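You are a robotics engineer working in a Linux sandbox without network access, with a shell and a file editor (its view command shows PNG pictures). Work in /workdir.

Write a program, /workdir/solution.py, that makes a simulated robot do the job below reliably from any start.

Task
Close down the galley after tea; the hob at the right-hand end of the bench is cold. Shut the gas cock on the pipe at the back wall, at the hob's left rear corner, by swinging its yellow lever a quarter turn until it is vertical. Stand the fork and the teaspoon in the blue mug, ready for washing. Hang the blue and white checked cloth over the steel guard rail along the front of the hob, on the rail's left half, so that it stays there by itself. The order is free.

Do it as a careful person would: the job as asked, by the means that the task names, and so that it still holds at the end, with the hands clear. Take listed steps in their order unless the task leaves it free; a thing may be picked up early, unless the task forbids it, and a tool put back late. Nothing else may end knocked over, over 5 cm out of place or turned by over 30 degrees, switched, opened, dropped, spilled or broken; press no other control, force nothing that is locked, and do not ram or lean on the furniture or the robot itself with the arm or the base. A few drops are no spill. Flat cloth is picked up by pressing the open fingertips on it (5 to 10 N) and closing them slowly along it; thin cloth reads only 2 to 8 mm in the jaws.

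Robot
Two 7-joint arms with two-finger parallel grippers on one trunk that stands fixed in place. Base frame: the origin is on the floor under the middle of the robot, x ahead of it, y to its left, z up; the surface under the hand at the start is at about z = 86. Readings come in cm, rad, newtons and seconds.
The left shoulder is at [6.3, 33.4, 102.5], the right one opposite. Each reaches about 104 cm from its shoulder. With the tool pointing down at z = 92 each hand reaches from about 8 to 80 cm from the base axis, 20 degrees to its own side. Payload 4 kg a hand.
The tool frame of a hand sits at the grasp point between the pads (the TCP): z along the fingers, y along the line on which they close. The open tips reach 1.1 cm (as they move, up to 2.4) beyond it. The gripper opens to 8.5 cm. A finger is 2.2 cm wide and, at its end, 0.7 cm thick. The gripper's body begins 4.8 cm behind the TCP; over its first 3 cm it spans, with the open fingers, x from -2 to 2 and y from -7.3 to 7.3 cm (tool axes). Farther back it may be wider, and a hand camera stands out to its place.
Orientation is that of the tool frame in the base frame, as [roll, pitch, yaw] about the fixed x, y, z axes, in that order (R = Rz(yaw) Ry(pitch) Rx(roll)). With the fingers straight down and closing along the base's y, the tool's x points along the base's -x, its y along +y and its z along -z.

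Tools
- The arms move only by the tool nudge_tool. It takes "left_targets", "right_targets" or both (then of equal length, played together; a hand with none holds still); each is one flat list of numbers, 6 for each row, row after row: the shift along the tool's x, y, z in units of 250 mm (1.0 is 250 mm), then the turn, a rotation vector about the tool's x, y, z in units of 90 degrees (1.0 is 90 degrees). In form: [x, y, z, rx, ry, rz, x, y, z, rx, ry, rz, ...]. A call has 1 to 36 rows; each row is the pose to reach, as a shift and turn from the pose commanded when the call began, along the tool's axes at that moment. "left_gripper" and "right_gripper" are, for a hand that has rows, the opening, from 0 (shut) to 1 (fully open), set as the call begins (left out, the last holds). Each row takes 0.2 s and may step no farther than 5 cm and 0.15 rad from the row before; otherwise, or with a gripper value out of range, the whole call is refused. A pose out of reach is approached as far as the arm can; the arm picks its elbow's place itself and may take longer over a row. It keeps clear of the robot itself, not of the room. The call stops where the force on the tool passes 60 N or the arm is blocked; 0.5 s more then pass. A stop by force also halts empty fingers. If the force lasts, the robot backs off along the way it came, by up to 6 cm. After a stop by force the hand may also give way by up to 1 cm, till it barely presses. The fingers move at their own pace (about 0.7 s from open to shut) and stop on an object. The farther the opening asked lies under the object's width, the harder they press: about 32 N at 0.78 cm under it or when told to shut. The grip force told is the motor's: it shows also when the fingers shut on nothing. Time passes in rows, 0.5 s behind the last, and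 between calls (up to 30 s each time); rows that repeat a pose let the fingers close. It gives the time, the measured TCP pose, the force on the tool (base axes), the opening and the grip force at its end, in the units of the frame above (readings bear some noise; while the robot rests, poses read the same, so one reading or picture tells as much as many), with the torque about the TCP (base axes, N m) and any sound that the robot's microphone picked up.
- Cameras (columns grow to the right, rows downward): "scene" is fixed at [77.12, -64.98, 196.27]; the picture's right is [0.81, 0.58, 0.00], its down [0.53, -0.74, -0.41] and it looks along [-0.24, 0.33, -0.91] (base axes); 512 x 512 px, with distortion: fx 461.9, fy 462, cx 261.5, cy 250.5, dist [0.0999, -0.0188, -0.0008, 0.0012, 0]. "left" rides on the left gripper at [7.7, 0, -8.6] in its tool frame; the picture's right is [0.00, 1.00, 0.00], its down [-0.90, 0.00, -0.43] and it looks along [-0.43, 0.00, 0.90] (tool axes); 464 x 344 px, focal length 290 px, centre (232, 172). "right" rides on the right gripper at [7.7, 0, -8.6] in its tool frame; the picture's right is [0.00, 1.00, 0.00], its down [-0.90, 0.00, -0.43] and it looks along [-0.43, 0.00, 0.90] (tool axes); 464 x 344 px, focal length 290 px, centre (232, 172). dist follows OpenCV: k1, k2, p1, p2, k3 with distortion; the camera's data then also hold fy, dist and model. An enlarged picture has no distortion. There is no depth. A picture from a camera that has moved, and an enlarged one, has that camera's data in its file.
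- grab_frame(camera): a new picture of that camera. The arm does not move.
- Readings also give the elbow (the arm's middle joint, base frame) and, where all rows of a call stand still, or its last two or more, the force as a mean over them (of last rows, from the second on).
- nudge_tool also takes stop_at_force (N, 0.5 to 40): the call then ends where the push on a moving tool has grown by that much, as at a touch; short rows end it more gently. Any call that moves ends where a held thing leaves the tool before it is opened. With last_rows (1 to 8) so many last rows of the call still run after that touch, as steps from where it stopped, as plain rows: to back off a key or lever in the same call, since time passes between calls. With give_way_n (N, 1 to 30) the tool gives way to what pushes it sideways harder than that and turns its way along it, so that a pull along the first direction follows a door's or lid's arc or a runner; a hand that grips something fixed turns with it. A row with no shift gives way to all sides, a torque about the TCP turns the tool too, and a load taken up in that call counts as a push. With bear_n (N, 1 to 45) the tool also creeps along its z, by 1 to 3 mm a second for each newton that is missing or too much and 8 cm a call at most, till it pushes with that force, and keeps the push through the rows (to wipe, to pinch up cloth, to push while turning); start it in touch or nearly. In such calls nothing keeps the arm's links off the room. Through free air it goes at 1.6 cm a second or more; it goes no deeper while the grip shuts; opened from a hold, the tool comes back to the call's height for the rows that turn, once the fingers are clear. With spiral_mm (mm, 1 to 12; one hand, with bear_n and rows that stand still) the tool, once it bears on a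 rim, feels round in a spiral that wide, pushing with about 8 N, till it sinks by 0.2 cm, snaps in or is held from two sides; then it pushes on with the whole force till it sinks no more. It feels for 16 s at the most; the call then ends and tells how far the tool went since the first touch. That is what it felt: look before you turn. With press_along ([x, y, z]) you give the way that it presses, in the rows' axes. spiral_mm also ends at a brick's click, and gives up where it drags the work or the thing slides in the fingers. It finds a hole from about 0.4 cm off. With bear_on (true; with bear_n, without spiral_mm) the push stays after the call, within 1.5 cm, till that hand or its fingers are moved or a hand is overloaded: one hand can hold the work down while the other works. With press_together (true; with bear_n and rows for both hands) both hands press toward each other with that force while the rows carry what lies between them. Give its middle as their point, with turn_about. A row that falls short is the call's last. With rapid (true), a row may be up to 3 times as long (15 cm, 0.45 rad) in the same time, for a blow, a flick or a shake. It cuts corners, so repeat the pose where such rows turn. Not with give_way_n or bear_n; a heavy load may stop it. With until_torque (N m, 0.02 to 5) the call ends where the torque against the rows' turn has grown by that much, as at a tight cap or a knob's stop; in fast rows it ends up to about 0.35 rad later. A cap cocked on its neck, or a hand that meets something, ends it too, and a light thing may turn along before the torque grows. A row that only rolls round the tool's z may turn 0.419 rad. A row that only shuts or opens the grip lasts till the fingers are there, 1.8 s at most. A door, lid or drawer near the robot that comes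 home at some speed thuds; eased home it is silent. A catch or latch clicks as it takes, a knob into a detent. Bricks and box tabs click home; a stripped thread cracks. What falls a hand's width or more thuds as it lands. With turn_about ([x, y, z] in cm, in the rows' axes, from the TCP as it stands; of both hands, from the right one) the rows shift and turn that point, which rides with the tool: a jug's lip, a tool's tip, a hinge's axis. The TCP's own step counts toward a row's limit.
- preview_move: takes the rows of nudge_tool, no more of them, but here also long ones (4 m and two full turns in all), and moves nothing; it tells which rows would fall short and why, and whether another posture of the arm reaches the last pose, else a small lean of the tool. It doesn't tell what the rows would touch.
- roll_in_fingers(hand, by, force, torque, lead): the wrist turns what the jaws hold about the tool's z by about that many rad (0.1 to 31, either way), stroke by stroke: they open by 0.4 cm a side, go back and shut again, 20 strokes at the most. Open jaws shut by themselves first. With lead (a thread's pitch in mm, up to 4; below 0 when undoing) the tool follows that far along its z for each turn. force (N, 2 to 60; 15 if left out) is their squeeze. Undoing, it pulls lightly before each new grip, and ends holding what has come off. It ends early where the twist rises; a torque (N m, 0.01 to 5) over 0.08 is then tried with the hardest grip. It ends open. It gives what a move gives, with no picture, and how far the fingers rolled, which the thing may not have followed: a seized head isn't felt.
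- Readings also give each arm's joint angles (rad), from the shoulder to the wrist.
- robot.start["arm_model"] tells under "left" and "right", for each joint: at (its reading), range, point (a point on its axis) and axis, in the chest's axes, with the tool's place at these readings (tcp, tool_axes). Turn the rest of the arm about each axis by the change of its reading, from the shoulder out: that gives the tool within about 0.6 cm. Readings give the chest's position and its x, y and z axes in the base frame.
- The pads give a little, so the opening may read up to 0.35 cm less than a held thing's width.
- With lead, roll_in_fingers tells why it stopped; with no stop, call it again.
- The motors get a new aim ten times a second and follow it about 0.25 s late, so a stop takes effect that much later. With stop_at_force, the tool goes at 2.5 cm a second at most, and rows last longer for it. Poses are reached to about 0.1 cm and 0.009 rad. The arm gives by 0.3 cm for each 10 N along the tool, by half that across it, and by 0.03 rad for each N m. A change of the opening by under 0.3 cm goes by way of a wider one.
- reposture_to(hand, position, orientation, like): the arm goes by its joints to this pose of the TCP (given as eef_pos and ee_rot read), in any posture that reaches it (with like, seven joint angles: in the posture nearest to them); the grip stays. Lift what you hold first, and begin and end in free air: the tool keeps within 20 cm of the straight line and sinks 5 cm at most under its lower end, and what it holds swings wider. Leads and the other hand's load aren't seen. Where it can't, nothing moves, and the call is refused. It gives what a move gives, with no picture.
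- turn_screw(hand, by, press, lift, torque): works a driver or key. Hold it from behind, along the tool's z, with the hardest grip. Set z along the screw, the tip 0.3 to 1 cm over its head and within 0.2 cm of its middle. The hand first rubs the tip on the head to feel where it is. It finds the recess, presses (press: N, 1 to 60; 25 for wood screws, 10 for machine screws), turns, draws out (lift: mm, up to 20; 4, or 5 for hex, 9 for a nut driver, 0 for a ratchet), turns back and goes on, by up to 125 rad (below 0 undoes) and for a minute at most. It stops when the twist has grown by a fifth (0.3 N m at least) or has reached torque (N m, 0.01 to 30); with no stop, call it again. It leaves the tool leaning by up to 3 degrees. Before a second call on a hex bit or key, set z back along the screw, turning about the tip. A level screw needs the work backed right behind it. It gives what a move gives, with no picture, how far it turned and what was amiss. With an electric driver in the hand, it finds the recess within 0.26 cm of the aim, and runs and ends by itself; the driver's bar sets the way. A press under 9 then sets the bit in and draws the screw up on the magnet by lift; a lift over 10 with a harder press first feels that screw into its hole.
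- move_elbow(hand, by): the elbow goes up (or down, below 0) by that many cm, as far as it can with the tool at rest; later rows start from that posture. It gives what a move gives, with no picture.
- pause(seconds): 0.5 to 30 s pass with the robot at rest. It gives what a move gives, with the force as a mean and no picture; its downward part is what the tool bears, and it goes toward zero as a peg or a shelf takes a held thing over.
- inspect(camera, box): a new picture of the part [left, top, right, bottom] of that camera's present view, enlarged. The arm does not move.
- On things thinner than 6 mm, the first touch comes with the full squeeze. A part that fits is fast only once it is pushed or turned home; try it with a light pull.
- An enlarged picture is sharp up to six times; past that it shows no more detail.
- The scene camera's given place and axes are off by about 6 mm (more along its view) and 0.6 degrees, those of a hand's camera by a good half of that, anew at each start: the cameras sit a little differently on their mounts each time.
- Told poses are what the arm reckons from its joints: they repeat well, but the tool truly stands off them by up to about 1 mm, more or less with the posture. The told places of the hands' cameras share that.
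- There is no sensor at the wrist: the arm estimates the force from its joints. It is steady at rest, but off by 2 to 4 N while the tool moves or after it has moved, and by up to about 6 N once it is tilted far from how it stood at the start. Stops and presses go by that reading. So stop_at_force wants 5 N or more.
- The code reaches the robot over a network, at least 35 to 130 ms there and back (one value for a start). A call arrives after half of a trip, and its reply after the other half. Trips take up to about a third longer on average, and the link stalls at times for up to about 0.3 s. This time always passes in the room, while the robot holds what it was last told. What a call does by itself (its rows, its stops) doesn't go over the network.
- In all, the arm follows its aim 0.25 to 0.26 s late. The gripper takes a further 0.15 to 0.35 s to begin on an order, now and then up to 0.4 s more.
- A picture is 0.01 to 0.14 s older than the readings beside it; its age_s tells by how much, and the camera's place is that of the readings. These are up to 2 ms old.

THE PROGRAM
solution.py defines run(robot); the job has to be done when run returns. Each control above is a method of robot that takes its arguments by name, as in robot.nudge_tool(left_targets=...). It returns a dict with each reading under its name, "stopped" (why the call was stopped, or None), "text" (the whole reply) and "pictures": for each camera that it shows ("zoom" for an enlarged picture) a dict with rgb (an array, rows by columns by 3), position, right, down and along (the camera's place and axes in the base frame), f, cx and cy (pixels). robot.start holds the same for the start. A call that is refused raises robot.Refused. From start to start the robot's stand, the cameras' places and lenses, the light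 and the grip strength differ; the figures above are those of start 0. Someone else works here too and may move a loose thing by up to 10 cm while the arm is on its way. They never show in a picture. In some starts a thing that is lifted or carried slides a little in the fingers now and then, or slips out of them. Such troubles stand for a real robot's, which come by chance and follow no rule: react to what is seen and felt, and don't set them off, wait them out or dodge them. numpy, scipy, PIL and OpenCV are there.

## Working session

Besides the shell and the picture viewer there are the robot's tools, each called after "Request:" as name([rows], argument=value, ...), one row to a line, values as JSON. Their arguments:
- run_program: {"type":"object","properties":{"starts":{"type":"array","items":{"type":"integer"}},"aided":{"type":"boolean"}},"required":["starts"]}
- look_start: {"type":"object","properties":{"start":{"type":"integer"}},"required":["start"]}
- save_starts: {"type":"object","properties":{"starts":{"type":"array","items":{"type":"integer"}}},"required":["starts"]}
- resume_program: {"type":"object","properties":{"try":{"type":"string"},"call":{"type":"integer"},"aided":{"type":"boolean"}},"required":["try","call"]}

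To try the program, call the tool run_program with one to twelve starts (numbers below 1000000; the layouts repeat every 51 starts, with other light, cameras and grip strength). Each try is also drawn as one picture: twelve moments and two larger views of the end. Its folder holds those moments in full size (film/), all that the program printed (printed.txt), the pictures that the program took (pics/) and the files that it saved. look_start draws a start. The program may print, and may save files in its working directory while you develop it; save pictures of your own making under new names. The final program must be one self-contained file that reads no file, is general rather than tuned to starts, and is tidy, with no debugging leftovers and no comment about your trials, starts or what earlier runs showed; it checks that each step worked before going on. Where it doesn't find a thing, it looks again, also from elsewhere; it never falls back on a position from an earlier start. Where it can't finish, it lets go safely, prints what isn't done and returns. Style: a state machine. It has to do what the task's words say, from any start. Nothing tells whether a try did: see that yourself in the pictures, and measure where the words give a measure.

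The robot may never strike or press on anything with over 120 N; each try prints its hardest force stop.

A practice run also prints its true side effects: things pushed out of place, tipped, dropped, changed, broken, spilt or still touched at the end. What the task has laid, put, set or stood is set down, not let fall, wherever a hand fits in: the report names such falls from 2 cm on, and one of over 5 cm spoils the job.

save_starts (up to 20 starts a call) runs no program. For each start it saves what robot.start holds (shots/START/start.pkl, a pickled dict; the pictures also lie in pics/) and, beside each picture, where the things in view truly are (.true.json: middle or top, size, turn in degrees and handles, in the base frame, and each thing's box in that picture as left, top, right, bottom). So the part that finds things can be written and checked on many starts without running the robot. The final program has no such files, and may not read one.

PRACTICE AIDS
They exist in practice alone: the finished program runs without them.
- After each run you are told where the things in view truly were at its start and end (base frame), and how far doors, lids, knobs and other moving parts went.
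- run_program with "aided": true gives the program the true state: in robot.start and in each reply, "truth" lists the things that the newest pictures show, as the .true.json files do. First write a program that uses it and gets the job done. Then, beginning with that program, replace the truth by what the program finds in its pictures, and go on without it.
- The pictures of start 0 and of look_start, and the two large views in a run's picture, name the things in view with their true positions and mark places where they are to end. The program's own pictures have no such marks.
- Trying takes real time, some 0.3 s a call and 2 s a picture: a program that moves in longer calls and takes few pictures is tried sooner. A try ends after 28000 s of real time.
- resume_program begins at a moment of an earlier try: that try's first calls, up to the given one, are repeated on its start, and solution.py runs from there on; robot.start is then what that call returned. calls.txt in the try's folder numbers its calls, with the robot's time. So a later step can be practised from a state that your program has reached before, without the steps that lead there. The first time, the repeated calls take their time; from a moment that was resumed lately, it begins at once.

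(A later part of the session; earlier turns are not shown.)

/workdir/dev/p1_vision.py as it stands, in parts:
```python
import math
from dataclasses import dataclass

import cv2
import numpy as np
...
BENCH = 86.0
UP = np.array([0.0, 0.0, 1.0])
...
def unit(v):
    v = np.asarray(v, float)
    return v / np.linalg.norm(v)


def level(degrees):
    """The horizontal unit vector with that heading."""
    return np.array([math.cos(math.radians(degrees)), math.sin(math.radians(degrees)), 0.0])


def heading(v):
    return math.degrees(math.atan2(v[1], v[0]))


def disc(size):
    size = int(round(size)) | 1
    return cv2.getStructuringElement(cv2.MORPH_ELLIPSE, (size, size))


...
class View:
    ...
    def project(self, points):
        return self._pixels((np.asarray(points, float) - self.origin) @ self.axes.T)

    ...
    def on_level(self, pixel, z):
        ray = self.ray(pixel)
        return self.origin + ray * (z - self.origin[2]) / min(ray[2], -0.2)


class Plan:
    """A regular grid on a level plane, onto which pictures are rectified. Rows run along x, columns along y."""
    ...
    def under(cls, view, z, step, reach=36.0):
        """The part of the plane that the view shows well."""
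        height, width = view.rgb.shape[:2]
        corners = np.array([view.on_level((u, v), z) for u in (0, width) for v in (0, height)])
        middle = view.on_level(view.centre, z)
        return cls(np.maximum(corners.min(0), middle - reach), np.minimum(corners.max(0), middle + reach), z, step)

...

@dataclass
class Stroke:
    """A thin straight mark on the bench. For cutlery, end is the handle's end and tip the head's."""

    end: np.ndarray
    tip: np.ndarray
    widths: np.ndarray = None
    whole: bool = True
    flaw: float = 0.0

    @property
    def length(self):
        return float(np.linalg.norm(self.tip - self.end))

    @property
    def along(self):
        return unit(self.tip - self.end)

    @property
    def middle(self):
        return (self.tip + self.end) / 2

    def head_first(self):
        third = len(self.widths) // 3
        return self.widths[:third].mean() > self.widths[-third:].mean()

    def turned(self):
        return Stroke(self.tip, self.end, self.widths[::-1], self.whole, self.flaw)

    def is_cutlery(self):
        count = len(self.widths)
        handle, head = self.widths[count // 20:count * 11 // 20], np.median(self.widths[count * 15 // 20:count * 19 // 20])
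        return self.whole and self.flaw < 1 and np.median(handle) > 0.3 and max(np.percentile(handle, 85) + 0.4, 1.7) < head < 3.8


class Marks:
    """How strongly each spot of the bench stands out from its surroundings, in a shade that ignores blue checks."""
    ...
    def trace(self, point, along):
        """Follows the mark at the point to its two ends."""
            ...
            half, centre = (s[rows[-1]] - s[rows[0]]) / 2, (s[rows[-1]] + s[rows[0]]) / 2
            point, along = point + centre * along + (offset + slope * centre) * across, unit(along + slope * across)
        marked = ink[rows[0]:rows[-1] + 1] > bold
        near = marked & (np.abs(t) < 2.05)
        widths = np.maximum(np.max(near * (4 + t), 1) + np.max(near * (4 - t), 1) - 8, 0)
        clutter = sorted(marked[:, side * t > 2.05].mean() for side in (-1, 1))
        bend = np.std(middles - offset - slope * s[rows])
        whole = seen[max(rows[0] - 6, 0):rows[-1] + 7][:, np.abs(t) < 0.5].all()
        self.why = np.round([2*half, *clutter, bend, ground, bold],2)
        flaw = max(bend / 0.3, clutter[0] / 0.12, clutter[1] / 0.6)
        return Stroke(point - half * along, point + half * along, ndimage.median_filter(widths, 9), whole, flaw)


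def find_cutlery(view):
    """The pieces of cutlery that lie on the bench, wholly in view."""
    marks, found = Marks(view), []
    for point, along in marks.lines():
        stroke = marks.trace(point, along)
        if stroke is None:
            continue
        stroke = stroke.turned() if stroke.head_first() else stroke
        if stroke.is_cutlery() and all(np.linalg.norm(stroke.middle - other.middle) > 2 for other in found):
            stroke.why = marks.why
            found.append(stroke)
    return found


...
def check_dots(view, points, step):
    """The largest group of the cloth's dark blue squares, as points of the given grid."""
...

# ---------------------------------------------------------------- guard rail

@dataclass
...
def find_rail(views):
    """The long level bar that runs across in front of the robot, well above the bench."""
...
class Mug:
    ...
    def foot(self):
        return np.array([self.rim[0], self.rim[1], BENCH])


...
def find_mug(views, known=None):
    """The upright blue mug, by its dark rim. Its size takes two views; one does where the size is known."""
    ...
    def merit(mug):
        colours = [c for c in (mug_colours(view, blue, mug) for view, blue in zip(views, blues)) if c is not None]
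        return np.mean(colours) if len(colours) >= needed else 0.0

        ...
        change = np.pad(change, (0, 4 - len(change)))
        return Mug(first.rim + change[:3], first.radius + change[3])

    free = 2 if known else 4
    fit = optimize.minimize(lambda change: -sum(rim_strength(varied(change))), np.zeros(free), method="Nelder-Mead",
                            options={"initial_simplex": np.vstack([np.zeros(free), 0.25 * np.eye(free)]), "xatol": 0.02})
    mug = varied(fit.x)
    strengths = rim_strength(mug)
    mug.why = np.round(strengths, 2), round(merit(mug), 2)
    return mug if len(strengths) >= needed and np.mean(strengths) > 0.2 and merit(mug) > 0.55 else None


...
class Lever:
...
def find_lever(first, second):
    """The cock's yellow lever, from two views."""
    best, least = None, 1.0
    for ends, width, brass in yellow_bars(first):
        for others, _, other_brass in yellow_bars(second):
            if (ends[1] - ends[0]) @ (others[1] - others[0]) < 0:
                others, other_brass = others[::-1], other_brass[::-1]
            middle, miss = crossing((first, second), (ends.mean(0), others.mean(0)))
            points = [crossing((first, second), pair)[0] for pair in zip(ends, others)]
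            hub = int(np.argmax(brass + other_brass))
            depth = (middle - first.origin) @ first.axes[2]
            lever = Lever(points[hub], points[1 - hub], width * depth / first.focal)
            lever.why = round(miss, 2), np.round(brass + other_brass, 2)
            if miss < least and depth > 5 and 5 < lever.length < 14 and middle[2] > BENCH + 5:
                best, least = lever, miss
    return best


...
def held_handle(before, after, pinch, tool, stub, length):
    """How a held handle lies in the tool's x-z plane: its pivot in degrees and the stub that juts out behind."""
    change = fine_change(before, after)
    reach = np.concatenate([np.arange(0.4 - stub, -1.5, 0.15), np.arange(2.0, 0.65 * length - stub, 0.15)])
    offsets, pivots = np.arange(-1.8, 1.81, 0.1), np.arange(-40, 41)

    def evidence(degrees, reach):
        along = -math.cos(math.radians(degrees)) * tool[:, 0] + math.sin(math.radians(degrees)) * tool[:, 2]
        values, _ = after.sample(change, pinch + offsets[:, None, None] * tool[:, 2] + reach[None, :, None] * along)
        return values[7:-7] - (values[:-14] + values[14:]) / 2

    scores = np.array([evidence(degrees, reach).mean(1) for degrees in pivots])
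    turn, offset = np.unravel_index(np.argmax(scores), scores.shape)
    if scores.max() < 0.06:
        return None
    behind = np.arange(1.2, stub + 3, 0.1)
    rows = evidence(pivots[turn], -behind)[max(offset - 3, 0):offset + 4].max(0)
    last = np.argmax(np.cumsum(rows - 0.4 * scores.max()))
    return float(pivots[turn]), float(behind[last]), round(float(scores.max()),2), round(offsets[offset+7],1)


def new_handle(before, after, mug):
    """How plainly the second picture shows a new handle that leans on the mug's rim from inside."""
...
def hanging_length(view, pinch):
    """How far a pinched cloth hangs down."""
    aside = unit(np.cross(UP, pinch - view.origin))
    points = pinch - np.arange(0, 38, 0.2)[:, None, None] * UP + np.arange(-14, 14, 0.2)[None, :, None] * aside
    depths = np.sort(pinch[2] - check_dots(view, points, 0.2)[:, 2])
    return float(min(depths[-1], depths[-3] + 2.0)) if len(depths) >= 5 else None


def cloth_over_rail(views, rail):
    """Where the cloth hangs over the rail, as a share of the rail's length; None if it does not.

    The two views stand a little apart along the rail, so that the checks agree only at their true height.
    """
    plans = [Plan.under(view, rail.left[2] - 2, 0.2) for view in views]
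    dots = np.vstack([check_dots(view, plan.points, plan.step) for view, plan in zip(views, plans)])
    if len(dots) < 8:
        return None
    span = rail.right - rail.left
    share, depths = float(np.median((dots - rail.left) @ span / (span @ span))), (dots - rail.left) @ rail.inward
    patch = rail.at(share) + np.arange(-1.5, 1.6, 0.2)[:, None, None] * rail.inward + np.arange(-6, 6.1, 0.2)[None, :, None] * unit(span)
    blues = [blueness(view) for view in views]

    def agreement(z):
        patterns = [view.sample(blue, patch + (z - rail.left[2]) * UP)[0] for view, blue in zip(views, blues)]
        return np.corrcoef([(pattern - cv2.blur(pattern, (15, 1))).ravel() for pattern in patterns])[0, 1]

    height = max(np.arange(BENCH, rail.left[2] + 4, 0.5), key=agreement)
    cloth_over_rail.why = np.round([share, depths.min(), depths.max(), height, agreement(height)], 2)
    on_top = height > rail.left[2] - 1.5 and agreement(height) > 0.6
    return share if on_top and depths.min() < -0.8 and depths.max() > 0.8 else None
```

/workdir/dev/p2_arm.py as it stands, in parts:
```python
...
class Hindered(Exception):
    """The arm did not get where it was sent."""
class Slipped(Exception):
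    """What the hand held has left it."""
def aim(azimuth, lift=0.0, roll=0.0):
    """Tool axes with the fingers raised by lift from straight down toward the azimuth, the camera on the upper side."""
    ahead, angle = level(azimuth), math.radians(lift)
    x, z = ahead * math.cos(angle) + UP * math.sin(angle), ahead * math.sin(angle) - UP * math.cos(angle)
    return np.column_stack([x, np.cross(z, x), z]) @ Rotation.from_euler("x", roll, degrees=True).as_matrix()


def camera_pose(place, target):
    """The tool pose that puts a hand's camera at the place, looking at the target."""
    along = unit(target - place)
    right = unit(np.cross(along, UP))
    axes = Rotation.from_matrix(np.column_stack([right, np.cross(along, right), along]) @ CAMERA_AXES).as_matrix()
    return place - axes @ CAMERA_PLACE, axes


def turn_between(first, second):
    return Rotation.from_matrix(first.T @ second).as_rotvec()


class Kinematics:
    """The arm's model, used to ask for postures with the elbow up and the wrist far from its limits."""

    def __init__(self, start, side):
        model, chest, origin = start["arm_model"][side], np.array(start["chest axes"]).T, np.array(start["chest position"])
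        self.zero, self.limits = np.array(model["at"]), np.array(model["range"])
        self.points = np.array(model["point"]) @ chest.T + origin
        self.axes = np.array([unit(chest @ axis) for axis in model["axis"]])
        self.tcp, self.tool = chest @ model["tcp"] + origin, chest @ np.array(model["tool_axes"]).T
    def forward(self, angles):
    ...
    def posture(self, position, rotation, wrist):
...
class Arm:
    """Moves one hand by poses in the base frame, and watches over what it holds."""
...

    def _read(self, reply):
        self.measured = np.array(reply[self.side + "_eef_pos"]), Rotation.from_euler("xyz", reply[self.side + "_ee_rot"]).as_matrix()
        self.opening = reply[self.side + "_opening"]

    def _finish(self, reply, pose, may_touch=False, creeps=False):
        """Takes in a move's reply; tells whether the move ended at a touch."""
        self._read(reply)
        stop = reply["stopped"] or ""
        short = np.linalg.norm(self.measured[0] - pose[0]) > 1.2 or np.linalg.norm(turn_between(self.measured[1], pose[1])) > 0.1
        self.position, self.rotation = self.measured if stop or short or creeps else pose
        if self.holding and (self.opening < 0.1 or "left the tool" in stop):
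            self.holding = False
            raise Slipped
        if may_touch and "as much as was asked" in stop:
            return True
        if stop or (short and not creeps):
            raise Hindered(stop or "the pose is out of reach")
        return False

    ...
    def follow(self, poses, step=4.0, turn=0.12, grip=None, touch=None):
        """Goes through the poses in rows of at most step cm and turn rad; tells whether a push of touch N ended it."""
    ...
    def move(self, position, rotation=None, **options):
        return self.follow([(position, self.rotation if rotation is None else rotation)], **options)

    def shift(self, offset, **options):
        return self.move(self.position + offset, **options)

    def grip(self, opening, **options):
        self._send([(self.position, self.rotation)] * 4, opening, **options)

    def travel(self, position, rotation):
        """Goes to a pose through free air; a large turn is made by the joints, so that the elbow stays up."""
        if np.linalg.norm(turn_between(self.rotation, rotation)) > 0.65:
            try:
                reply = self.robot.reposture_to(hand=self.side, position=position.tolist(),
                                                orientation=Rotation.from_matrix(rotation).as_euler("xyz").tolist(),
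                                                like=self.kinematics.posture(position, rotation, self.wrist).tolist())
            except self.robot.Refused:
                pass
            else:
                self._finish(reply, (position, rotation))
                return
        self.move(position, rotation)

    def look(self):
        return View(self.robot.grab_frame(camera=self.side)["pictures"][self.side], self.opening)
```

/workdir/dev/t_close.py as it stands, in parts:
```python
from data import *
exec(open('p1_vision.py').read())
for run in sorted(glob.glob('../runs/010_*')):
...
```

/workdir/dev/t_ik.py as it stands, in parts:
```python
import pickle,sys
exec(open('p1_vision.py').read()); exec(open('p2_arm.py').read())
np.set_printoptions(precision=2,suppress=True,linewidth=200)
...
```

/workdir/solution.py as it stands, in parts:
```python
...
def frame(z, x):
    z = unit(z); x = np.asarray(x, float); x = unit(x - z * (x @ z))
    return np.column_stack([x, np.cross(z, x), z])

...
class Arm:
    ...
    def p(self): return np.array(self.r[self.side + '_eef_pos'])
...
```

```bash
cd /workdir/dev; python3 - <<'E'
import re
s=open('p1_vision.py').read()
# drop the development-only diagnostics
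s=s.replace("        self.why = np.round([2*half, *clutter, bend, ground, bold],2)\n","")
s=s.replace("            stroke.why = marks.why\n","")
s=s.replace("    mug.why = np.round(strengths, 2), round(merit(mug), 2)\n","")
s=s.replace("            lever.why = round(miss, 2), np.round(brass + other_brass, 2)\n","")
s=s.replace("    cloth_over_rail.why = np.round([share, depths.min(), depths.max(), height, agreement(height)], 2)\n","")
s=s.replace("return float(pivots[turn]), float(behind[last]), round(float(scores.max()),2), round(offsets[offset+7],1)","return float(pivots[turn]), float(behind[last])")
s=s.replace("import math\nfrom dataclasses import dataclass\n","import math\nfrom contextlib import suppress\nfrom dataclasses import dataclass\n")
s=s.replace('''def disc(size):''','''def at_height(point, height):
    """The point over or under the given one at that height above the bench."""
    return np.array([point[0], point[1], BENCH + height])


def disc(size):''')
s=s.replace('''@dataclass
class Rail:
    left: np.ndarray
    right: np.ndarray

    @property
    def inward(self):
        """The level direction from the rail toward the hob."""
        return np.cross(UP, unit(self.right - self.left))

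    def at(self, share):
        return self.left + share * (self.right - self.left)
''','''@dataclass
class Rail:
    """The front guard rail. Places in the galley are given from its left end: a depth, a way to the left, a height."""

    left: np.ndarray
    right: np.ndarray

    @property
    def leftward(self):
        return unit(self.left - self.right)

    @property
    def inward(self):
        return np.cross(self.leftward, UP)

    def at(self, share):
        return self.left + share * (self.right - self.left)

    def place(self, depth, left, height):
        return at_height(self.left + depth * self.inward + left * self.leftward, height)

    def depth_and_left(self, points):
        return (points - self.left) @ self.inward, (points - self.left) @ self.leftward

    def encloses(self, points):
        depth, left = self.depth_and_left(points)
        return (depth > 0) & (left < 0)

    def distance(self, points):
        """From the nearest of the points to the front rail or to the side rail that runs back from its left end."""
        depth, left = self.depth_and_left(points)
        aside = np.minimum(np.hypot(depth, np.maximum(left, 0)), np.hypot(left, np.minimum(depth, 0)))
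        return float(np.hypot(aside, points[:, 2] - self.left[2]).min())
''')
s=s.replace('''        return np.array([self.rim[0], self.rim[1], BENCH])''','''        return at_height(self.rim, 0)''')
s=s.replace('''
    @property
    def off_vertical(self):
        return math.degrees(math.acos(min(abs(self.along[2]), 1.0)))
''','')
s=s.replace('''# ---------------------------------------------------------------- guard rail
''','''def find_checks(view, height):
    """The cloth's dark squares, taken to lie at that height above the bench."""
    plan = Plan.under(view, BENCH + height, 0.2)
    return check_dots(view, plan.points, plan.step)


# ---------------------------------------------------------------- guard rail
''')
s=s.replace('''    plans = [Plan.under(view, rail.left[2] - 2, 0.2) for view in views]
    dots = np.vstack([check_dots(view, plan.points, plan.step) for view, plan in zip(views, plans)])
''','''    dots = np.vstack([find_checks(view, rail.left[2] - 2 - BENCH) for view in views])
''')
open('p1_vision.py','w').write(s)

s=open('p2_arm.py').read()
s=s.replace('''class Kinematics:''','''def gripper_outline(opening):
    """Points along the outer links of both fingers, in tool axes."""
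    gap = opening / 2
    knees = np.array([(gap, 2.3), (gap + 2.6, -2.75), (5.66 + 0.22 * gap, -7.1), (4.0, -11.0)])
    profile = np.vstack([np.linspace(first, second, 10) for first, second in zip(knees, knees[1:])])
    return np.array([(x, side * y, z) for y, z in profile for side in (-1, 1) for x in (-1, 1)])


class Kinematics:''')
s=s.replace('''    def _read(self, reply):''','''    def reaches(self, position, rotation):
        tcp, *_ = self.kinematics.forward(self.kinematics.posture(position, rotation, self.wrist))
        return np.linalg.norm(tcp - position) < 0.2

    def _read(self, reply):''')
s=s.replace('''    def travel(self, position, rotation):''','''    def release(self, opening):
        self.holding = False
        self.grip(opening)

    def travel(self, position, rotation):''')
open('p2_arm.py','w').write(s)
E
cat > p0_head.py <<'E'
"""Closes down the galley: shuts the gas cock, stands the cutlery in the mug and hangs the cloth over the rail.

The right hand does the work; the left hand only carries a second camera. Lengths are in cm, in the base frame.
"""
E
cat > p3_job.py <<'E'


# ---------------------------------------------------------------- the job

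COCK = "shutting the gas cock"
FORK = "standing the fork in the mug"
SPOON = "standing the teaspoon in the mug"
CLOTH = "hanging the cloth over the rail"
LENGTHS = {FORK: (16.7, 23.0), SPOON: (11.0, 16.7)}
TRIES = 8
FINGER = 2.4
FULL_OPENING = 8.5


class Job:
    """A state machine: each state is a method that does one step, checks it and returns the next state."""

    def __init__(self, robot):
        self.right, self.left = Arm(robot, "right", (0.0, 1.4, 0.0)), Arm(robot, "left", (1.3, -1.0, -1.0))
        self.troubles = (Slipped, Hindered, robot.Refused)
        self.tries = dict.fromkeys((COCK, FORK, SPOON, CLOTH), 0)
        self.done, self.last_seen, self.chore = set(), {}, None
        self.rail = self.mug = self.backdrop = None
        self.lever = self.pivot = self.outward = None
        self.swing = UP
        self.piece = self.stub = self.droop = None
        self.pinch = self.edge = self.hang = None
        self.way_back = []

    def work(self):
        state = self.survey
        while state:
            try:
                state = state()
            except self.troubles as trouble:
                print(f"Trouble while {self.chore or 'looking round'}: {trouble}")
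                state = self.recover

    # ------------------------------------------------------------ shared steps

    def facing(self, azimuth, lift):
        """Tool axes as by aim, with the azimuth counted from the way into the hob."""
        return aim(heading(self.rail.inward) + azimuth, lift)

    def clearance(self, position, rotation, opening):
        """The gap between the rail and a gripper that comes straight down to this pose."""
        outline = position + gripper_outline(opening * FULL_OPENING) @ rotation.T
        return min(self.rail.distance(outline + rise * UP) for rise in (0, 1, 2)) - 1.05

    def bench_views(self):
        """Looks down at the bench from one place after another, first near where the wanted thing was last seen."""
        change = 3 * (self.tries[self.chore] - 1) % 9
        spots = [self.rail.place(depth + change, left - change / 2, 30)
                 for depth, left in ((18, 20), (-2, -4), (-2, 20), (34, 18), (-2, -24), (14, 32))]
        if self.chore in self.last_seen:
            spots.sort(key=lambda spot: np.linalg.norm(spot - self.last_seen[self.chore]))
        self.right.grip(1.0)
        for spot in spots:
            self.right.travel(spot, self.facing(0, 15))
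            yield self.right.look()

    def touch_bench(self):
        """Lowers the fingertips onto the bench, or onto cloth that lies on it."""
        for _ in range(2):
            self.right.move(at_height(self.right.position, 1.0), step=0.4, touch=7)
            if self.right.position[2] < BENCH + FINGER + 0.9:
                return
        raise Hindered("something is in the way of the fingers")

    def take_hold(self, widest):
        """Tells whether the shut fingers have something of the expected width between them."""
        self.right.holding = 0.1 < self.right.opening < widest
        self.way_back = [(self.right.position, self.right.rotation)]
        return self.right.holding

    def carry(self, *poses, **options):
        self.way_back = list(poses[::-1]) + self.way_back
        self.right.follow(poses, **options)

    def rest_left(self):
        self.left.travel(*camera_pose(self.rail.place(20, 60, 40), self.rail.place(42, 18, 4)))

    def again(self, state):
        """Repeats a step with the hand full, while tries are left."""
        self.tries[self.chore] += 1
        return state if self.tries[self.chore] < TRIES else self.put_down

    # ------------------------------------------------------------ general states

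    def survey(self):
        """Finds the guard rail, from which the rest of the galley is laid out."""
        self.left.travel(np.array([45, 28, BENCH + 32]), aim(0, 20))
        rounds = (((36, -28, 30, 12), (40, -42, 26, 5), (40, -64, 26, 5), (48, -66, 29, -5), (48, -44, 29, -5)),
                  ((38, -16, 34, 10), (38, -40, 34, 10), (38, -66, 36, 10), (46, -68, 38, 0), (46, -28, 36, 0)),
                  ((54, -14, 36, 5), (54, -40, 38, 5), (52, -66, 38, 5), (32, -64, 36, 8), (32, -34, 36, 8)))
        for places in rounds:
            views = []
            for x, y, height, lift in places:
                self.right.travel(np.array([x, y, BENCH + height]), aim(0, lift))
                views.append(self.right.look())
            self.rail = find_rail(views)
            if self.rail:
                return self.choose
        print("The hob's guard rail was not found.")
        return self.finish

    def choose(self):
        self.backdrop = None
        for chore, state in ((COCK, self.find_cock), (FORK, self.find_piece), (SPOON, self.find_piece), (CLOTH, self.find_cloth)):
            if chore not in self.done and self.tries[chore] < TRIES:
                self.chore = chore
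                self.tries[chore] += 1
                return state
        return self.finish

    def not_found(self):
        """A search from all places in vain uses up several tries."""
        self.tries[self.chore] += 3
        return self.choose

    def recover(self):
        """Backs the hand off to free air after a trouble."""
        if self.right.holding:
            return self.put_down
        with suppress(*self.troubles):
            self.right.shift(-5 * self.right.rotation[:, 2], step=1.5)
        with suppress(*self.troubles):
            self.right.move(at_height(self.right.position, max(self.right.position[2] - BENCH, 24)), step=3)
        if self.rail is None:
            self.tries[COCK] += 3
            return self.survey if self.tries[COCK] < TRIES else self.finish
        return self.check_piece if self.backdrop else self.choose

    def put_down(self):
        """Sets what the hand holds back where it was taken from."""
        self.backdrop = None
        with suppress(*self.troubles):
            self.right.follow(self.way_back[:-1], step=3)
        with suppress(*self.troubles):
            self.right.move(at_height(self.right.position, FINGER), step=0.5, touch=7)
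        with suppress(*self.troubles):
            self.right.release(0.4)
        return self.recover

    def finish(self):
        with suppress(*self.troubles):
            self.right.move(at_height(self.right.position, max(self.right.position[2] - BENCH, 32)))
        for chore in self.tries:
            print(("Done: " if chore in self.done else "Not done: ") + chore)

    # ------------------------------------------------------------ gas cock

    def find_cock(self):
        """Looks for the lever on the wall behind the hob's left side."""
        views = []
        for place in ((28, 7, 28), (28, -3, 28), (24, 14, 24), (22, 2, 22), (20, -6, 32), (20, 10, 34)):
            self.right.travel(self.rail.place(*place), self.facing(0, 92))
            views.append(self.right.look())
            lever = find_lever(*views[-2:]) if len(views) > 1 else None
            if lever:
                break
        else:
            return self.not_found
        self.right.grip(0.0)
        self.lever = self.examine_lever(lever.hub if self.pivot is None else self.pivot)
        if self.lever is None or self.lever_is_vertical():
            return self.leave_cock
        if self.pivot is None:
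            self.pivot = self.lever.hub + self.lever.along
            self.outward = self.rail.leftward * np.sign(self.lever.along @ self.rail.leftward)
        return self.swing_lever

    def examine_lever(self, pivot):
        views = []
        for back, left, rise in ((16, 5, 1), (14.5, -4, -2)):
            self.right.move(pivot - back * self.rail.inward + left * self.rail.leftward + rise * UP, self.facing(-8, 90))
            views.append(self.right.look())
        return find_lever(*views)

    def lever_angle(self):
        """Degrees from level, in the plane of the wall."""
        return math.degrees(math.atan2(abs(self.lever.along[2]), abs(self.lever.along @ self.rail.leftward)))

    def lever_is_vertical(self):
        return self.lever_angle() > 86

    def swing_lever(self):
        """Pushes the lever round its pivot with the side of the shut fingers, until its stop is felt."""
        def beside(degrees, gap):
            cos, sin = math.cos(math.radians(degrees)), math.sin(math.radians(degrees))
            along, onward = cos * self.outward + sin * self.swing, cos * self.swing - sin * self.outward
            aside = self.lever.width / 2 + 1.1 * cos + 0.7 * sin + gap
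            return self.pivot + (self.lever.length - 2.5) * along - aside * onward - 0.8 * self.rail.inward

        start = self.lever_angle() * np.sign((self.lever.middle - self.pivot) @ self.swing)
        self.right.move(beside(start, 0.9) - 6 * self.rail.inward)
        if self.right.move(beside(start, 0.9), step=0.5, touch=9):
            raise Hindered("the fingers met something on the way to the lever")
        arc = [beside(degrees, 0) for degrees in np.arange(start, 86, 8)] + [beside(90, gap) for gap in np.arange(0.3, -1.3, -0.25)]
        stopped = self.right.follow([(point, self.right.rotation) for point in arc], step=0.5, touch=9)
        stuck = stopped and np.linalg.norm(self.right.position - beside(start, 0)) < 1.0
        self.right.shift(1.2 * unit(beside(start if stuck else 80, 1) - beside(start if stuck else 80, 0)))
        self.right.shift(-8 * self.rail.inward)
        if stuck and abs(start) < 10:
            self.swing = -self.swing
        self.lever = self.examine_lever(self.pivot)
        return self.leave_cock

    def leave_cock(self):
        if self.lever and self.lever_is_vertical():
            self.done.add(COCK)
        self.right.move(self.rail.place(26, 8, 28))
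        return self.choose

    # ------------------------------------------------------------ cutlery

    def staging(self):
        """Where the right hand waits, short of the mug."""
        return self.rail.place(17, 16.5, 18), self.facing(50, 20)

    def watch_mug(self):
        """Looks at the mug from the side with the left hand's camera."""
        place = self.mug.foot - 18 * self.rail.inward + 24 * self.rail.leftward + 38 * UP
        self.left.travel(*camera_pose(place, self.mug.foot + 12 * UP))
        return self.left.look()

    def locate_mug(self):
        views = []
        for place in ((10, 44, 40), (30, 50, 42), (20, 38, 38), (2, 34, 40), (34, 42, 38)):
            self.left.travel(*camera_pose(self.rail.place(*place), self.rail.place(42, 18, 4)))
            views.append(self.left.look())
            self.mug = find_mug(views[-3:]) if len(views) > 1 else None
            if self.mug:
                self.mug = find_mug(views[-2:] + [self.watch_mug()]) or self.mug
                break
        return self.mug

    def pick_out(self, view):
        """The wanted piece, if the view shows it lying on the bench."""
        shortest, longest = LENGTHS[self.chore]
        mug = view.on_level(view.project(self.mug.rim), BENCH)
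        pieces = [piece for piece in find_cutlery(view)
                  if shortest < piece.length < longest and np.linalg.norm(piece.middle - mug) > 7
                  and not self.rail.encloses(piece.middle) and -14 < self.rail.depth_and_left(piece.middle)[0] < 58]
        return min(pieces, key=lambda piece: piece.flaw, default=None)

    def find_piece(self):
        if self.mug is None:
            self.right.travel(*self.staging())
            if not self.locate_mug():
                return self.not_found
        self.rest_left()
        for view in self.bench_views():
            self.piece = self.pick_out(view)
            if self.piece:
                return self.hover_over_piece
        return self.not_found

    def grasp_pose(self):
        """Across the handle, the camera toward its end, and leaning away from the rail as far as needed."""
        self.stub = float(np.clip(self.piece.length - 11.4, 2.4, 5.0))
        spot = at_height(self.piece.end + self.stub * self.piece.along, 0)
        rotations = [aim(heading(-self.piece.along), 0, side * roll) for roll in (0, 4, 8, 12, 17, 23, 30) for side in (-1, 1)]
        poses = [(spot - FINGER * rotation[:, 2], rotation) for rotation in rotations]
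        poses.sort(key=lambda pose: -min(self.clearance(*pose, 0.4), 0.8))
        return next((pose for pose in poses if self.right.reaches(*pose)), poses[0])

    def hover_over_piece(self):
        """Looks again from right above, until the piece lies where it was expected."""
        for _ in range(4):
            self.last_seen[self.chore] = self.piece.middle
            self.right.travel(at_height(self.grasp_pose()[0], 22), aim(heading(-self.piece.along)))
            expected, self.piece = self.piece, self.pick_out(self.right.look()) or self.piece
            if np.linalg.norm(self.piece.end - expected.end) < 2 and self.piece.along @ expected.along > 0.99:
                return self.grasp_piece
        return self.choose

    def retrace_handle(self):
        """Corrects the handle's place by a close look; tells whether it still lies under the fingers."""
        handle = Marks(self.right.look()).trace(self.piece.end + self.stub * self.piece.along, self.piece.along)
        if handle is None or np.linalg.norm(handle.end - self.piece.end) > 1.6 or handle.along @ self.piece.along < 0.99:
            return False
        self.piece = Stroke(handle.end, handle.end + self.piece.length * handle.along)
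        return True

    def grasp_piece(self):
        position, rotation = self.grasp_pose()
        self.right.move(position + 10 * UP, rotation, grip=0.4)
        if self.right.move(position + 4 * UP, step=1, touch=10):
            raise Hindered("something is in the way of the hand")
        if not self.retrace_handle():
            return self.recover
        position, rotation = self.grasp_pose()
        self.right.move(position + 3 * UP, rotation)
        self.touch_bench()
        self.right.shift(max(0.25 - 1.3 * abs(rotation[2, 1]), 0) * UP)
        if not self.retrace_handle():
            return self.recover
        self.right.grip(0.0)
        if not self.take_hold(widest=1.8):
            self.right.grip(0.4)
            return self.recover
        return self.carry_piece

    def carry_piece(self):
        """Carries the piece low over the bench and round the hob, so that it cannot drop in there."""
        position, rotation = at_height(self.right.position, 6.5), self.right.rotation
        self.carry((position, rotation), step=1)
        depth, left = self.rail.depth_and_left(np.array([self.piece.end, self.piece.tip]))
        if depth.max() < 3 and left.min() < 3:
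            position = position + (3 - left.min()) * self.rail.leftward + UP
            self.carry((position, rotation), step=3)
        self.carry((at_height(position, 13), rotation), step=2)
        if np.linalg.norm(turn_between(rotation, self.staging()[1])) > 1.6:
            self.carry((at_height(self.staging()[0], 22), rotation), step=3)
            self.right.travel(self.right.position, self.staging()[1])
        self.carry(self.staging(), step=3, turn=0.08)
        self.droop = -6.0
        return self.aim_piece

    def tip_pose(self, back, height):
        """The pose that holds the piece head down and leaning away, its tip that far back from the mug's axis."""
        reach, droop = self.piece.length - self.stub, math.radians(self.droop)
        tip = np.array([-reach * math.cos(droop), 0, 3.4 + reach * math.sin(droop)])
        rotation = self.facing(35, float(np.clip(54 - self.droop, 30, 58)))
        return self.mug.foot - back * unit(rotation[:, 2] * (1, 1, 0)) + height * UP - rotation @ tip, rotation

    def mug_stays(self, view):
        """Takes the mug's place from the view; tells whether it is seen about where it was."""
        mug = find_mug([view], self.mug)
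        if mug is None:
            return False
        way, self.mug = np.linalg.norm(mug.rim - self.mug.rim), mug
        return way < 1.5

    def aim_piece(self):
        """Brings the tip over the mug, and sees from the side how the piece sits in the fingers."""
        self.right.move(*self.staging(), step=3, turn=0.08)
        self.backdrop = self.watch_mug()
        if not self.mug_stays(self.backdrop):
            if find_mug([self.backdrop], self.mug) is None and not self.locate_mug():
                return self.put_down
            return self.again(self.aim_piece)
        above = self.mug.rim[2] - BENCH + 4
        self.right.move(*self.tip_pose(0, above), step=3, turn=0.08)
        view = self.left.look()
        if not self.mug_stays(view):
            return self.again(self.aim_piece)
        position, rotation = self.right.measured
        hold = held_handle(self.backdrop, view, position + 2 * rotation[:, 2], rotation, self.stub, self.piece.length)
        self.droop, self.stub = hold or (self.droop, self.stub)
        if self.droop < -20 or self.piece.length - self.stub < 9:
            self.right.move(*self.staging(), step=3, turn=0.08)
            return self.put_down
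        self.right.move(*self.tip_pose(0, above - 2.5), step=2, turn=0.08)
        return self.stand_piece

    def stand_piece(self):
        """Lowers the head to the floor of the mug and lets the handle down onto the rim."""
        mug = find_mug([self.left.look()], self.mug)
        if mug and np.linalg.norm(mug.rim - self.mug.rim) > 1.5:
            self.right.shift(3 * UP)
            return self.again(self.aim_piece)
        if self.right.move(*self.tip_pose(1.0, 3.0), step=0.8, touch=9):
            self.right.move(*self.tip_pose(0, self.mug.rim[2] - BENCH + 4), step=2)
            return self.again(self.aim_piece)
        self.right.move(*self.tip_pose(2.0, 0.6 if self.done & set(LENGTHS) else 0.0), step=0.3, touch=7)
        self.right.release(0.3)
        self.right.shift(-6 * self.right.rotation[:, 2], step=1.5)
        self.right.shift(6 * UP)
        return self.check_piece

    def check_piece(self):
        """The piece stands if a new handle leans on the rim and the piece is not on the bench beside the mug."""
        backdrop, self.backdrop = self.backdrop, None
        self.right.move(*self.staging())
        standing = self.mug is not None and new_handle(backdrop, self.left.look(), self.mug) > 0.09
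        if standing:
            self.last_seen[self.chore] = self.mug.foot
            self.rest_left()
            if self.pick_out(next(self.bench_views())) is None:
                self.done.add(self.chore)
        return self.choose

    # ------------------------------------------------------------ cloth

    def find_cloth(self):
        self.rest_left()
        if CLOTH not in self.last_seen:
            self.last_seen[CLOTH] = self.rail.place(0, 20, 0)
        dots = next((dots for dots in (find_checks(view, 0.4) for view in self.bench_views()) if len(dots) >= 6), None)
        if dots is None:
            return self.not_found
        for _ in range(3):
            self.last_seen[CLOTH] = middle = dots.mean(0)
            self.right.travel(at_height(middle + self.rail.inward, 25), self.facing(0, 8))
            dots = find_checks(self.right.look(), 0.4)
            if len(dots) < 6:
                break
            if np.linalg.norm(dots.mean(0) - middle) < 2.5:
                return self.choose_pinch(dots)
        return self.choose

    def choose_pinch(self, dots):
        """Picks the middle of an edge, by preference the far one, where the hand has room."""
        centre, size, degrees = cv2.minAreaRect(dots[:, :2].astype(np.float32))
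        options = []
        for quarter in range(4):
            edge = level(degrees + 90 * quarter)
            spot = at_height(centre, 0) + size[quarter % 2] / 2 * edge
            nearest = dots[np.argmin(np.linalg.norm(dots - spot, axis=1))]
            spot = (spot if np.linalg.norm(nearest - spot) < 2.5 else nearest) - edge
            for azimuth in (heading(edge if edge @ self.rail.inward > 0 else -edge), heading(self.rail.inward)):
                pose = at_height(spot, FINGER), aim(azimuth)
                if self.clearance(*pose, 0.7) > 0.5 and not self.rail.encloses(spot) and self.right.reaches(*pose):
                    options.append((edge @ self.rail.inward, pose, edge))
        if not options:
            return self.not_found
        _, self.pinch, self.edge = max(options, key=lambda option: option[0])
        return self.pinch_cloth

    def pinch_cloth(self):
        position, rotation = self.pinch
        self.right.travel(position + 12 * UP, rotation)
        self.right.grip(0.7)
        if self.right.move(position + 5 * UP, step=1, touch=10):
            raise Hindered("something is in the way of the hand")
        offsets = (find_checks(self.right.look(), 0.4) - position) * (1, 1, 0)
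        if not len(offsets) or np.linalg.norm(offsets, axis=1).min() > 3 or (offsets @ self.edge).max() > 3.5:
            return self.recover
        self.touch_bench()
        for opening in (0.5, 0.3, 0.1, 0.0):
            self.right.grip(opening, bear_n=7)
        if not self.take_hold(widest=2.5):
            self.right.grip(0.7)
            return self.recover
        return self.carry_cloth

    def carry_cloth(self):
        """Lifts the cloth, takes it round the rail's corner to the middle of its left half, and sees how it hangs."""
        position, rotation = self.right.position, self.facing(0, 0)
        depth, left = self.rail.depth_and_left(position)
        self.carry((position + 10 * UP - 3 * self.edge, self.right.rotation), step=2)
        if left > 5 or depth > 0:
            self.carry((self.rail.place(0, max(left - 4, 12), 26), rotation), (self.rail.place(-5.8, 10, 26), rotation), step=2)
        self.carry((at_height(self.rail.at(0.24) - 5.8 * self.rail.inward, 26), rotation), step=2)
        self.last_seen[CLOTH] = self.right.position
        for place in ((20, 48, 34), (12, 40, 32), (6, 44, 36)):
            self.left.travel(*camera_pose(self.rail.place(*place), at_height(self.rail.at(0.24), 14)))
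            self.hang = hanging_length(self.left.look(), self.right.position - FINGER * UP)
            if self.hang and self.right.position[2] - FINGER - self.hang > BENCH + 1.5:
                return self.drape_cloth
            if self.hang:
                self.right.shift(6 * UP, step=2)
        return self.put_down

    def drape_cloth(self):
        """Draws the cloth over the rail until its weight is shared between both sides, and lets it down."""
        top, inward, radius = self.rail.at(0.24) + 0.5 * UP, self.rail.inward, 0.445 * self.hang
        arc = [top + radius * (math.sin(angle) * inward + math.cos(angle) * UP) + FINGER * UP for angle in np.radians(range(0, 91, 15))]
        self.right.follow([(point, self.right.rotation) for point in [arc[0] - 4.3 * inward - 0.8 * UP] + arc], step=1)
        down = [top + max(0.72 * radius, 4) * inward - 0.5 * UP, top + 4 * inward - 1.5 * UP]
        self.right.follow([(point, self.right.rotation) for point in down], step=0.5, touch=10)
        self.right.release(0.4)
        self.right.shift(18 * UP + inward, step=1.5)
        return self.check_cloth

    def check_cloth(self):
        self.right.grip(1.0)
        for depth, lift in ((1, 12), (8, -3)):
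            views = []
            for left in (3, -3):
                self.right.move(at_height(self.rail.at(0.24) + depth * self.rail.inward + left * self.rail.leftward, 27), self.facing(0, lift))
                views.append(self.right.look())
            share = cloth_over_rail(views, self.rail)
            if share and 0.05 < share < 0.42:
                self.done.add(CLOTH)
                break
        return self.choose


def run(robot):
    Job(robot).work()
E
python3 - <<'E'
s=open('/workdir/dev/p2_arm.py').read()
s=s.replace("            raise Slipped\n","            raise Slipped(\"the thing slipped out of the fingers\")\n")
open('/workdir/dev/p2_arm.py','w').write(s)
E
cat > hook.py <<'E'


# ================= development hook (not part of the final program)
import pickle, traceback, time, functools
np.set_printoptions(precision=2, suppress=True, linewidth=200)
_T, _P, _S = [], [], {}
def _say(*a): _T.append(' '.join(str(x) for x in a))
def _wrapf(name):
    f = globals()[name]
    def g(*a, **k):
        t = time.process_time(); r = f(*a, **k)
        s = r
        if name == 'find_cutlery': s = [(p.end[:2], p.tip[:2], round(p.length, 1), round(p.flaw, 2)) for p in r]
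        if name == 'find_checks': s = (len(r), r.min(0)[:2], r.max(0)[:2]) if len(r) else 0
        if name == 'find_lever' and r: s = (r.hub, r.tip, round(r.width, 2))
        _say('    ', name, s, '%.1fs' % (time.process_time() - t))
        return r
    globals()[name] = g
for _n in ('find_rail', 'find_mug', 'find_lever', 'find_cutlery', 'held_handle', 'new_handle', 'hanging_length', 'cloth_over_rail', 'find_checks'): _wrapf(_n)
def _wrapm(name):
    f = getattr(Job, name)
    def g(self, *a, **k):
        _S['job'] = self
        if name != 'retrace_handle': _S['state'] = name; _say('STATE', name, 't', _S.get('clock'), 'call', _S.get('calls'), self.chore if name in ('find_piece',) else '')
        r = f(self, *a, **k)
        if name == 'retrace_handle': _say('    retrace', r, self.piece.end[:2], round(heading(self.piece.along), 1))
        return r
    setattr(Job, name, g)
for _n in ('survey choose not_found recover put_down finish find_cock swing_lever leave_cock find_piece hover_over_piece grasp_piece carry_piece aim_piece '
           'stand_piece check_piece find_cloth pinch_cloth carry_cloth drape_cloth check_cloth retrace_handle').split():
    if hasattr(Job, _n): _wrapm(_n)
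class _Spy:
    def __init__(self, robot): self._r = robot; self.start = robot.start; self.Refused = robot.Refused
    def __getattr__(self, name):
        f = getattr(self._r, name)
        def g(**k):
            _S['calls'] = _S.get('calls', 0) + 1
            try: r = f(**k)
            except self.Refused as e:
                _say('  REFUSED', name, e); raise
            _S['clock'] = r.get('clock', _S.get('clock'))
            if name == 'grab_frame':
                job = _S['job']; side = k['camera']
                _P.append((_S.get('state'), side, r['pictures'][side], getattr(job, side).opening, job.right.measured, r.get('truth')))
                _say('  pic', len(_P) - 1, side)
            elif name in ('nudge_tool', 'reposture_to'):
                side = k.get('hand') or ('left' if 'left_targets' in k else 'right')
                _say('  ', name[:5], side[0], r[side + '_eef_pos'], 'o', r[side + '_opening'], 'F', r[side + '_wrist_force'], 'el', r[side + '_elbow'][2],
                     {a: b for a, b in k.items() if a in ('stop_at_force', 'bear_n')} or '', r['stopped'] or '')
            return r
        return g
_run = run
def run(robot):
    try: _run(_Spy(robot))
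    except Exception: _say(traceback.format_exc()); print(traceback.format_exc())
    pickle.dump(_P, open('log.pkl', 'wb')); open('log.txt', 'w').write('\n'.join(_T) + '\n')
E
cat > build.sh <<'E'
#!/bin/bash
# build.sh [extra files...] : clean program without args
cd /workdir/dev; cat p0_head.py p1_vision.py p2_arm.py p3_job.py "$@" > ../solution.py; python3 -m py_compile ../solution.py && wc -l ../solution.py; rm -rf ../__pycache__
E
chmod +x build.sh; ./build.sh hook.py; python3 -m pyflakes ../solution.py 2>&1 | head
```

```text
1283 ../solution.py
python3.13: No module named pyflakes
```

Request:
run_program(starts=[0])

```text
start 0: the program ran to its end; ended at 336 s after 187 calls; force stops 0; side effects: none; picture: runs/011_start0/film.png
truly, at the start (base frame, cm): gas cock middle [94.4, -44.7, 105.0], turned to 90.0 degrees (shut 0.0, open 90.0); fork middle [63.0, -20.0, 87.1], turned -90.0 degrees; mug blue top [84.0, -24.0, 86.4], turned -90.0 degrees; teaspoon middle [31.0, -45.0, 86.7], turned -90.0 degrees; dish cloth middle [40.0, -17.9, 86.2], its own corners [[28.4, -5.9, 86.3], [28.2, -29.6, 86.1], [51.9, -29.3, 86.1], [51.9, -7.0, 86.1]], 97% lying open; cereal bowl middle [62.0, 3.5, 89.4], turned -90.0 degrees; kitchen scale tare button middle [54.4, 21.5, 87.9], slid to -0.0 (shut 0.0, open 0.2)
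truly, at the end (base frame, cm): gas cock middle [94.4, -42.0, 107.7], turned to -0.0 degrees (shut 0.0, open 90.0); fork middle [86.6, -22.0, 93.6], turned -142.0 degrees; mug blue top [84.0, -24.0, 86.4], turned -90.0 degrees; teaspoon middle [31.6, -36.7, 86.7], turned -68.0 degrees; dish cloth middle [37.7, -47.3, 91.1], its own corners [[34.2, -44.7, 86.1], [32.0, -51.7, 86.2], [35.6, -50.1, 90.3], [37.3, -43.3, 88.6]], 24% lying open; cereal bowl middle [62.0, 3.5, 89.4], turned -90.0 degrees; funnel middle [81.5, 7.0, 92.2], turned -90.0 degrees; kitchen scale middle [63.0, 27.0, 86.9], turned -90.0 degrees; spray bottle trigger middle [91.7, -0.6, 108.5], turned to -0.0 degrees (shut 0.0, open 20.0); milk pan middle [52.5, -73.2, 95.7], turned -180.0 degrees; flask cup middle [94.0, 7.0, 109.2], turned -90.0 degrees; vacuum flask middle [94.0, 7.0, 98.6], turned -90.0 degrees; spray bottle middle [93.0, -4.0, 99.5], turned -70.0 degrees; measuring jug middle [43.0, 38.5, 93.2], turned -90.0 degrees
truly, parts that move: gas cock turns from 0 (shut) to 90 (open) degrees: 90 at the start, -0 to 90 on the way, -0 at the end; kitchen scale tare button slides from 0 (shut) to 2 (open) mm: -0 at the start, -0 to -0 on the way, -0 at the end; hob front left knob turns from 0 (shut) to 160 (open) degrees: 0 at the start, 0 to 0 on the way, 0 at the end; galley light switch turns from 0 (shut) to 40 (open) degrees: 0 at the start, 0 to 0 on the way, 0 at the end; water pump switch turns from 0 (shut) to 40 (open) degrees: 40 at the start, 40 to 40 on the way, 40 at the end; spray bottle trigger turns from 0 (shut) to 20 (open) degrees: -0 at the start, -0 to -0 on the way, -0 at the end; dial turns from 0 (shut) to 355 (open) degrees: 0 at the start, 0 to 0 on the way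, 0 at the end
Trouble while standing the teaspoon in the mug: the thing slipped out of the fingers
Trouble while standing the teaspoon in the mug: the thing slipped out of the fingers
Trouble while standing the teaspoon in the mug: the pose is out of reach
Trouble while standing the teaspoon in the mug: the pose is out of reach
Done: shutting the gas cock
Done: standing the fork in the mug
Not done: standing the teaspoon in the mug
Done: hanging the cloth over the rail
```

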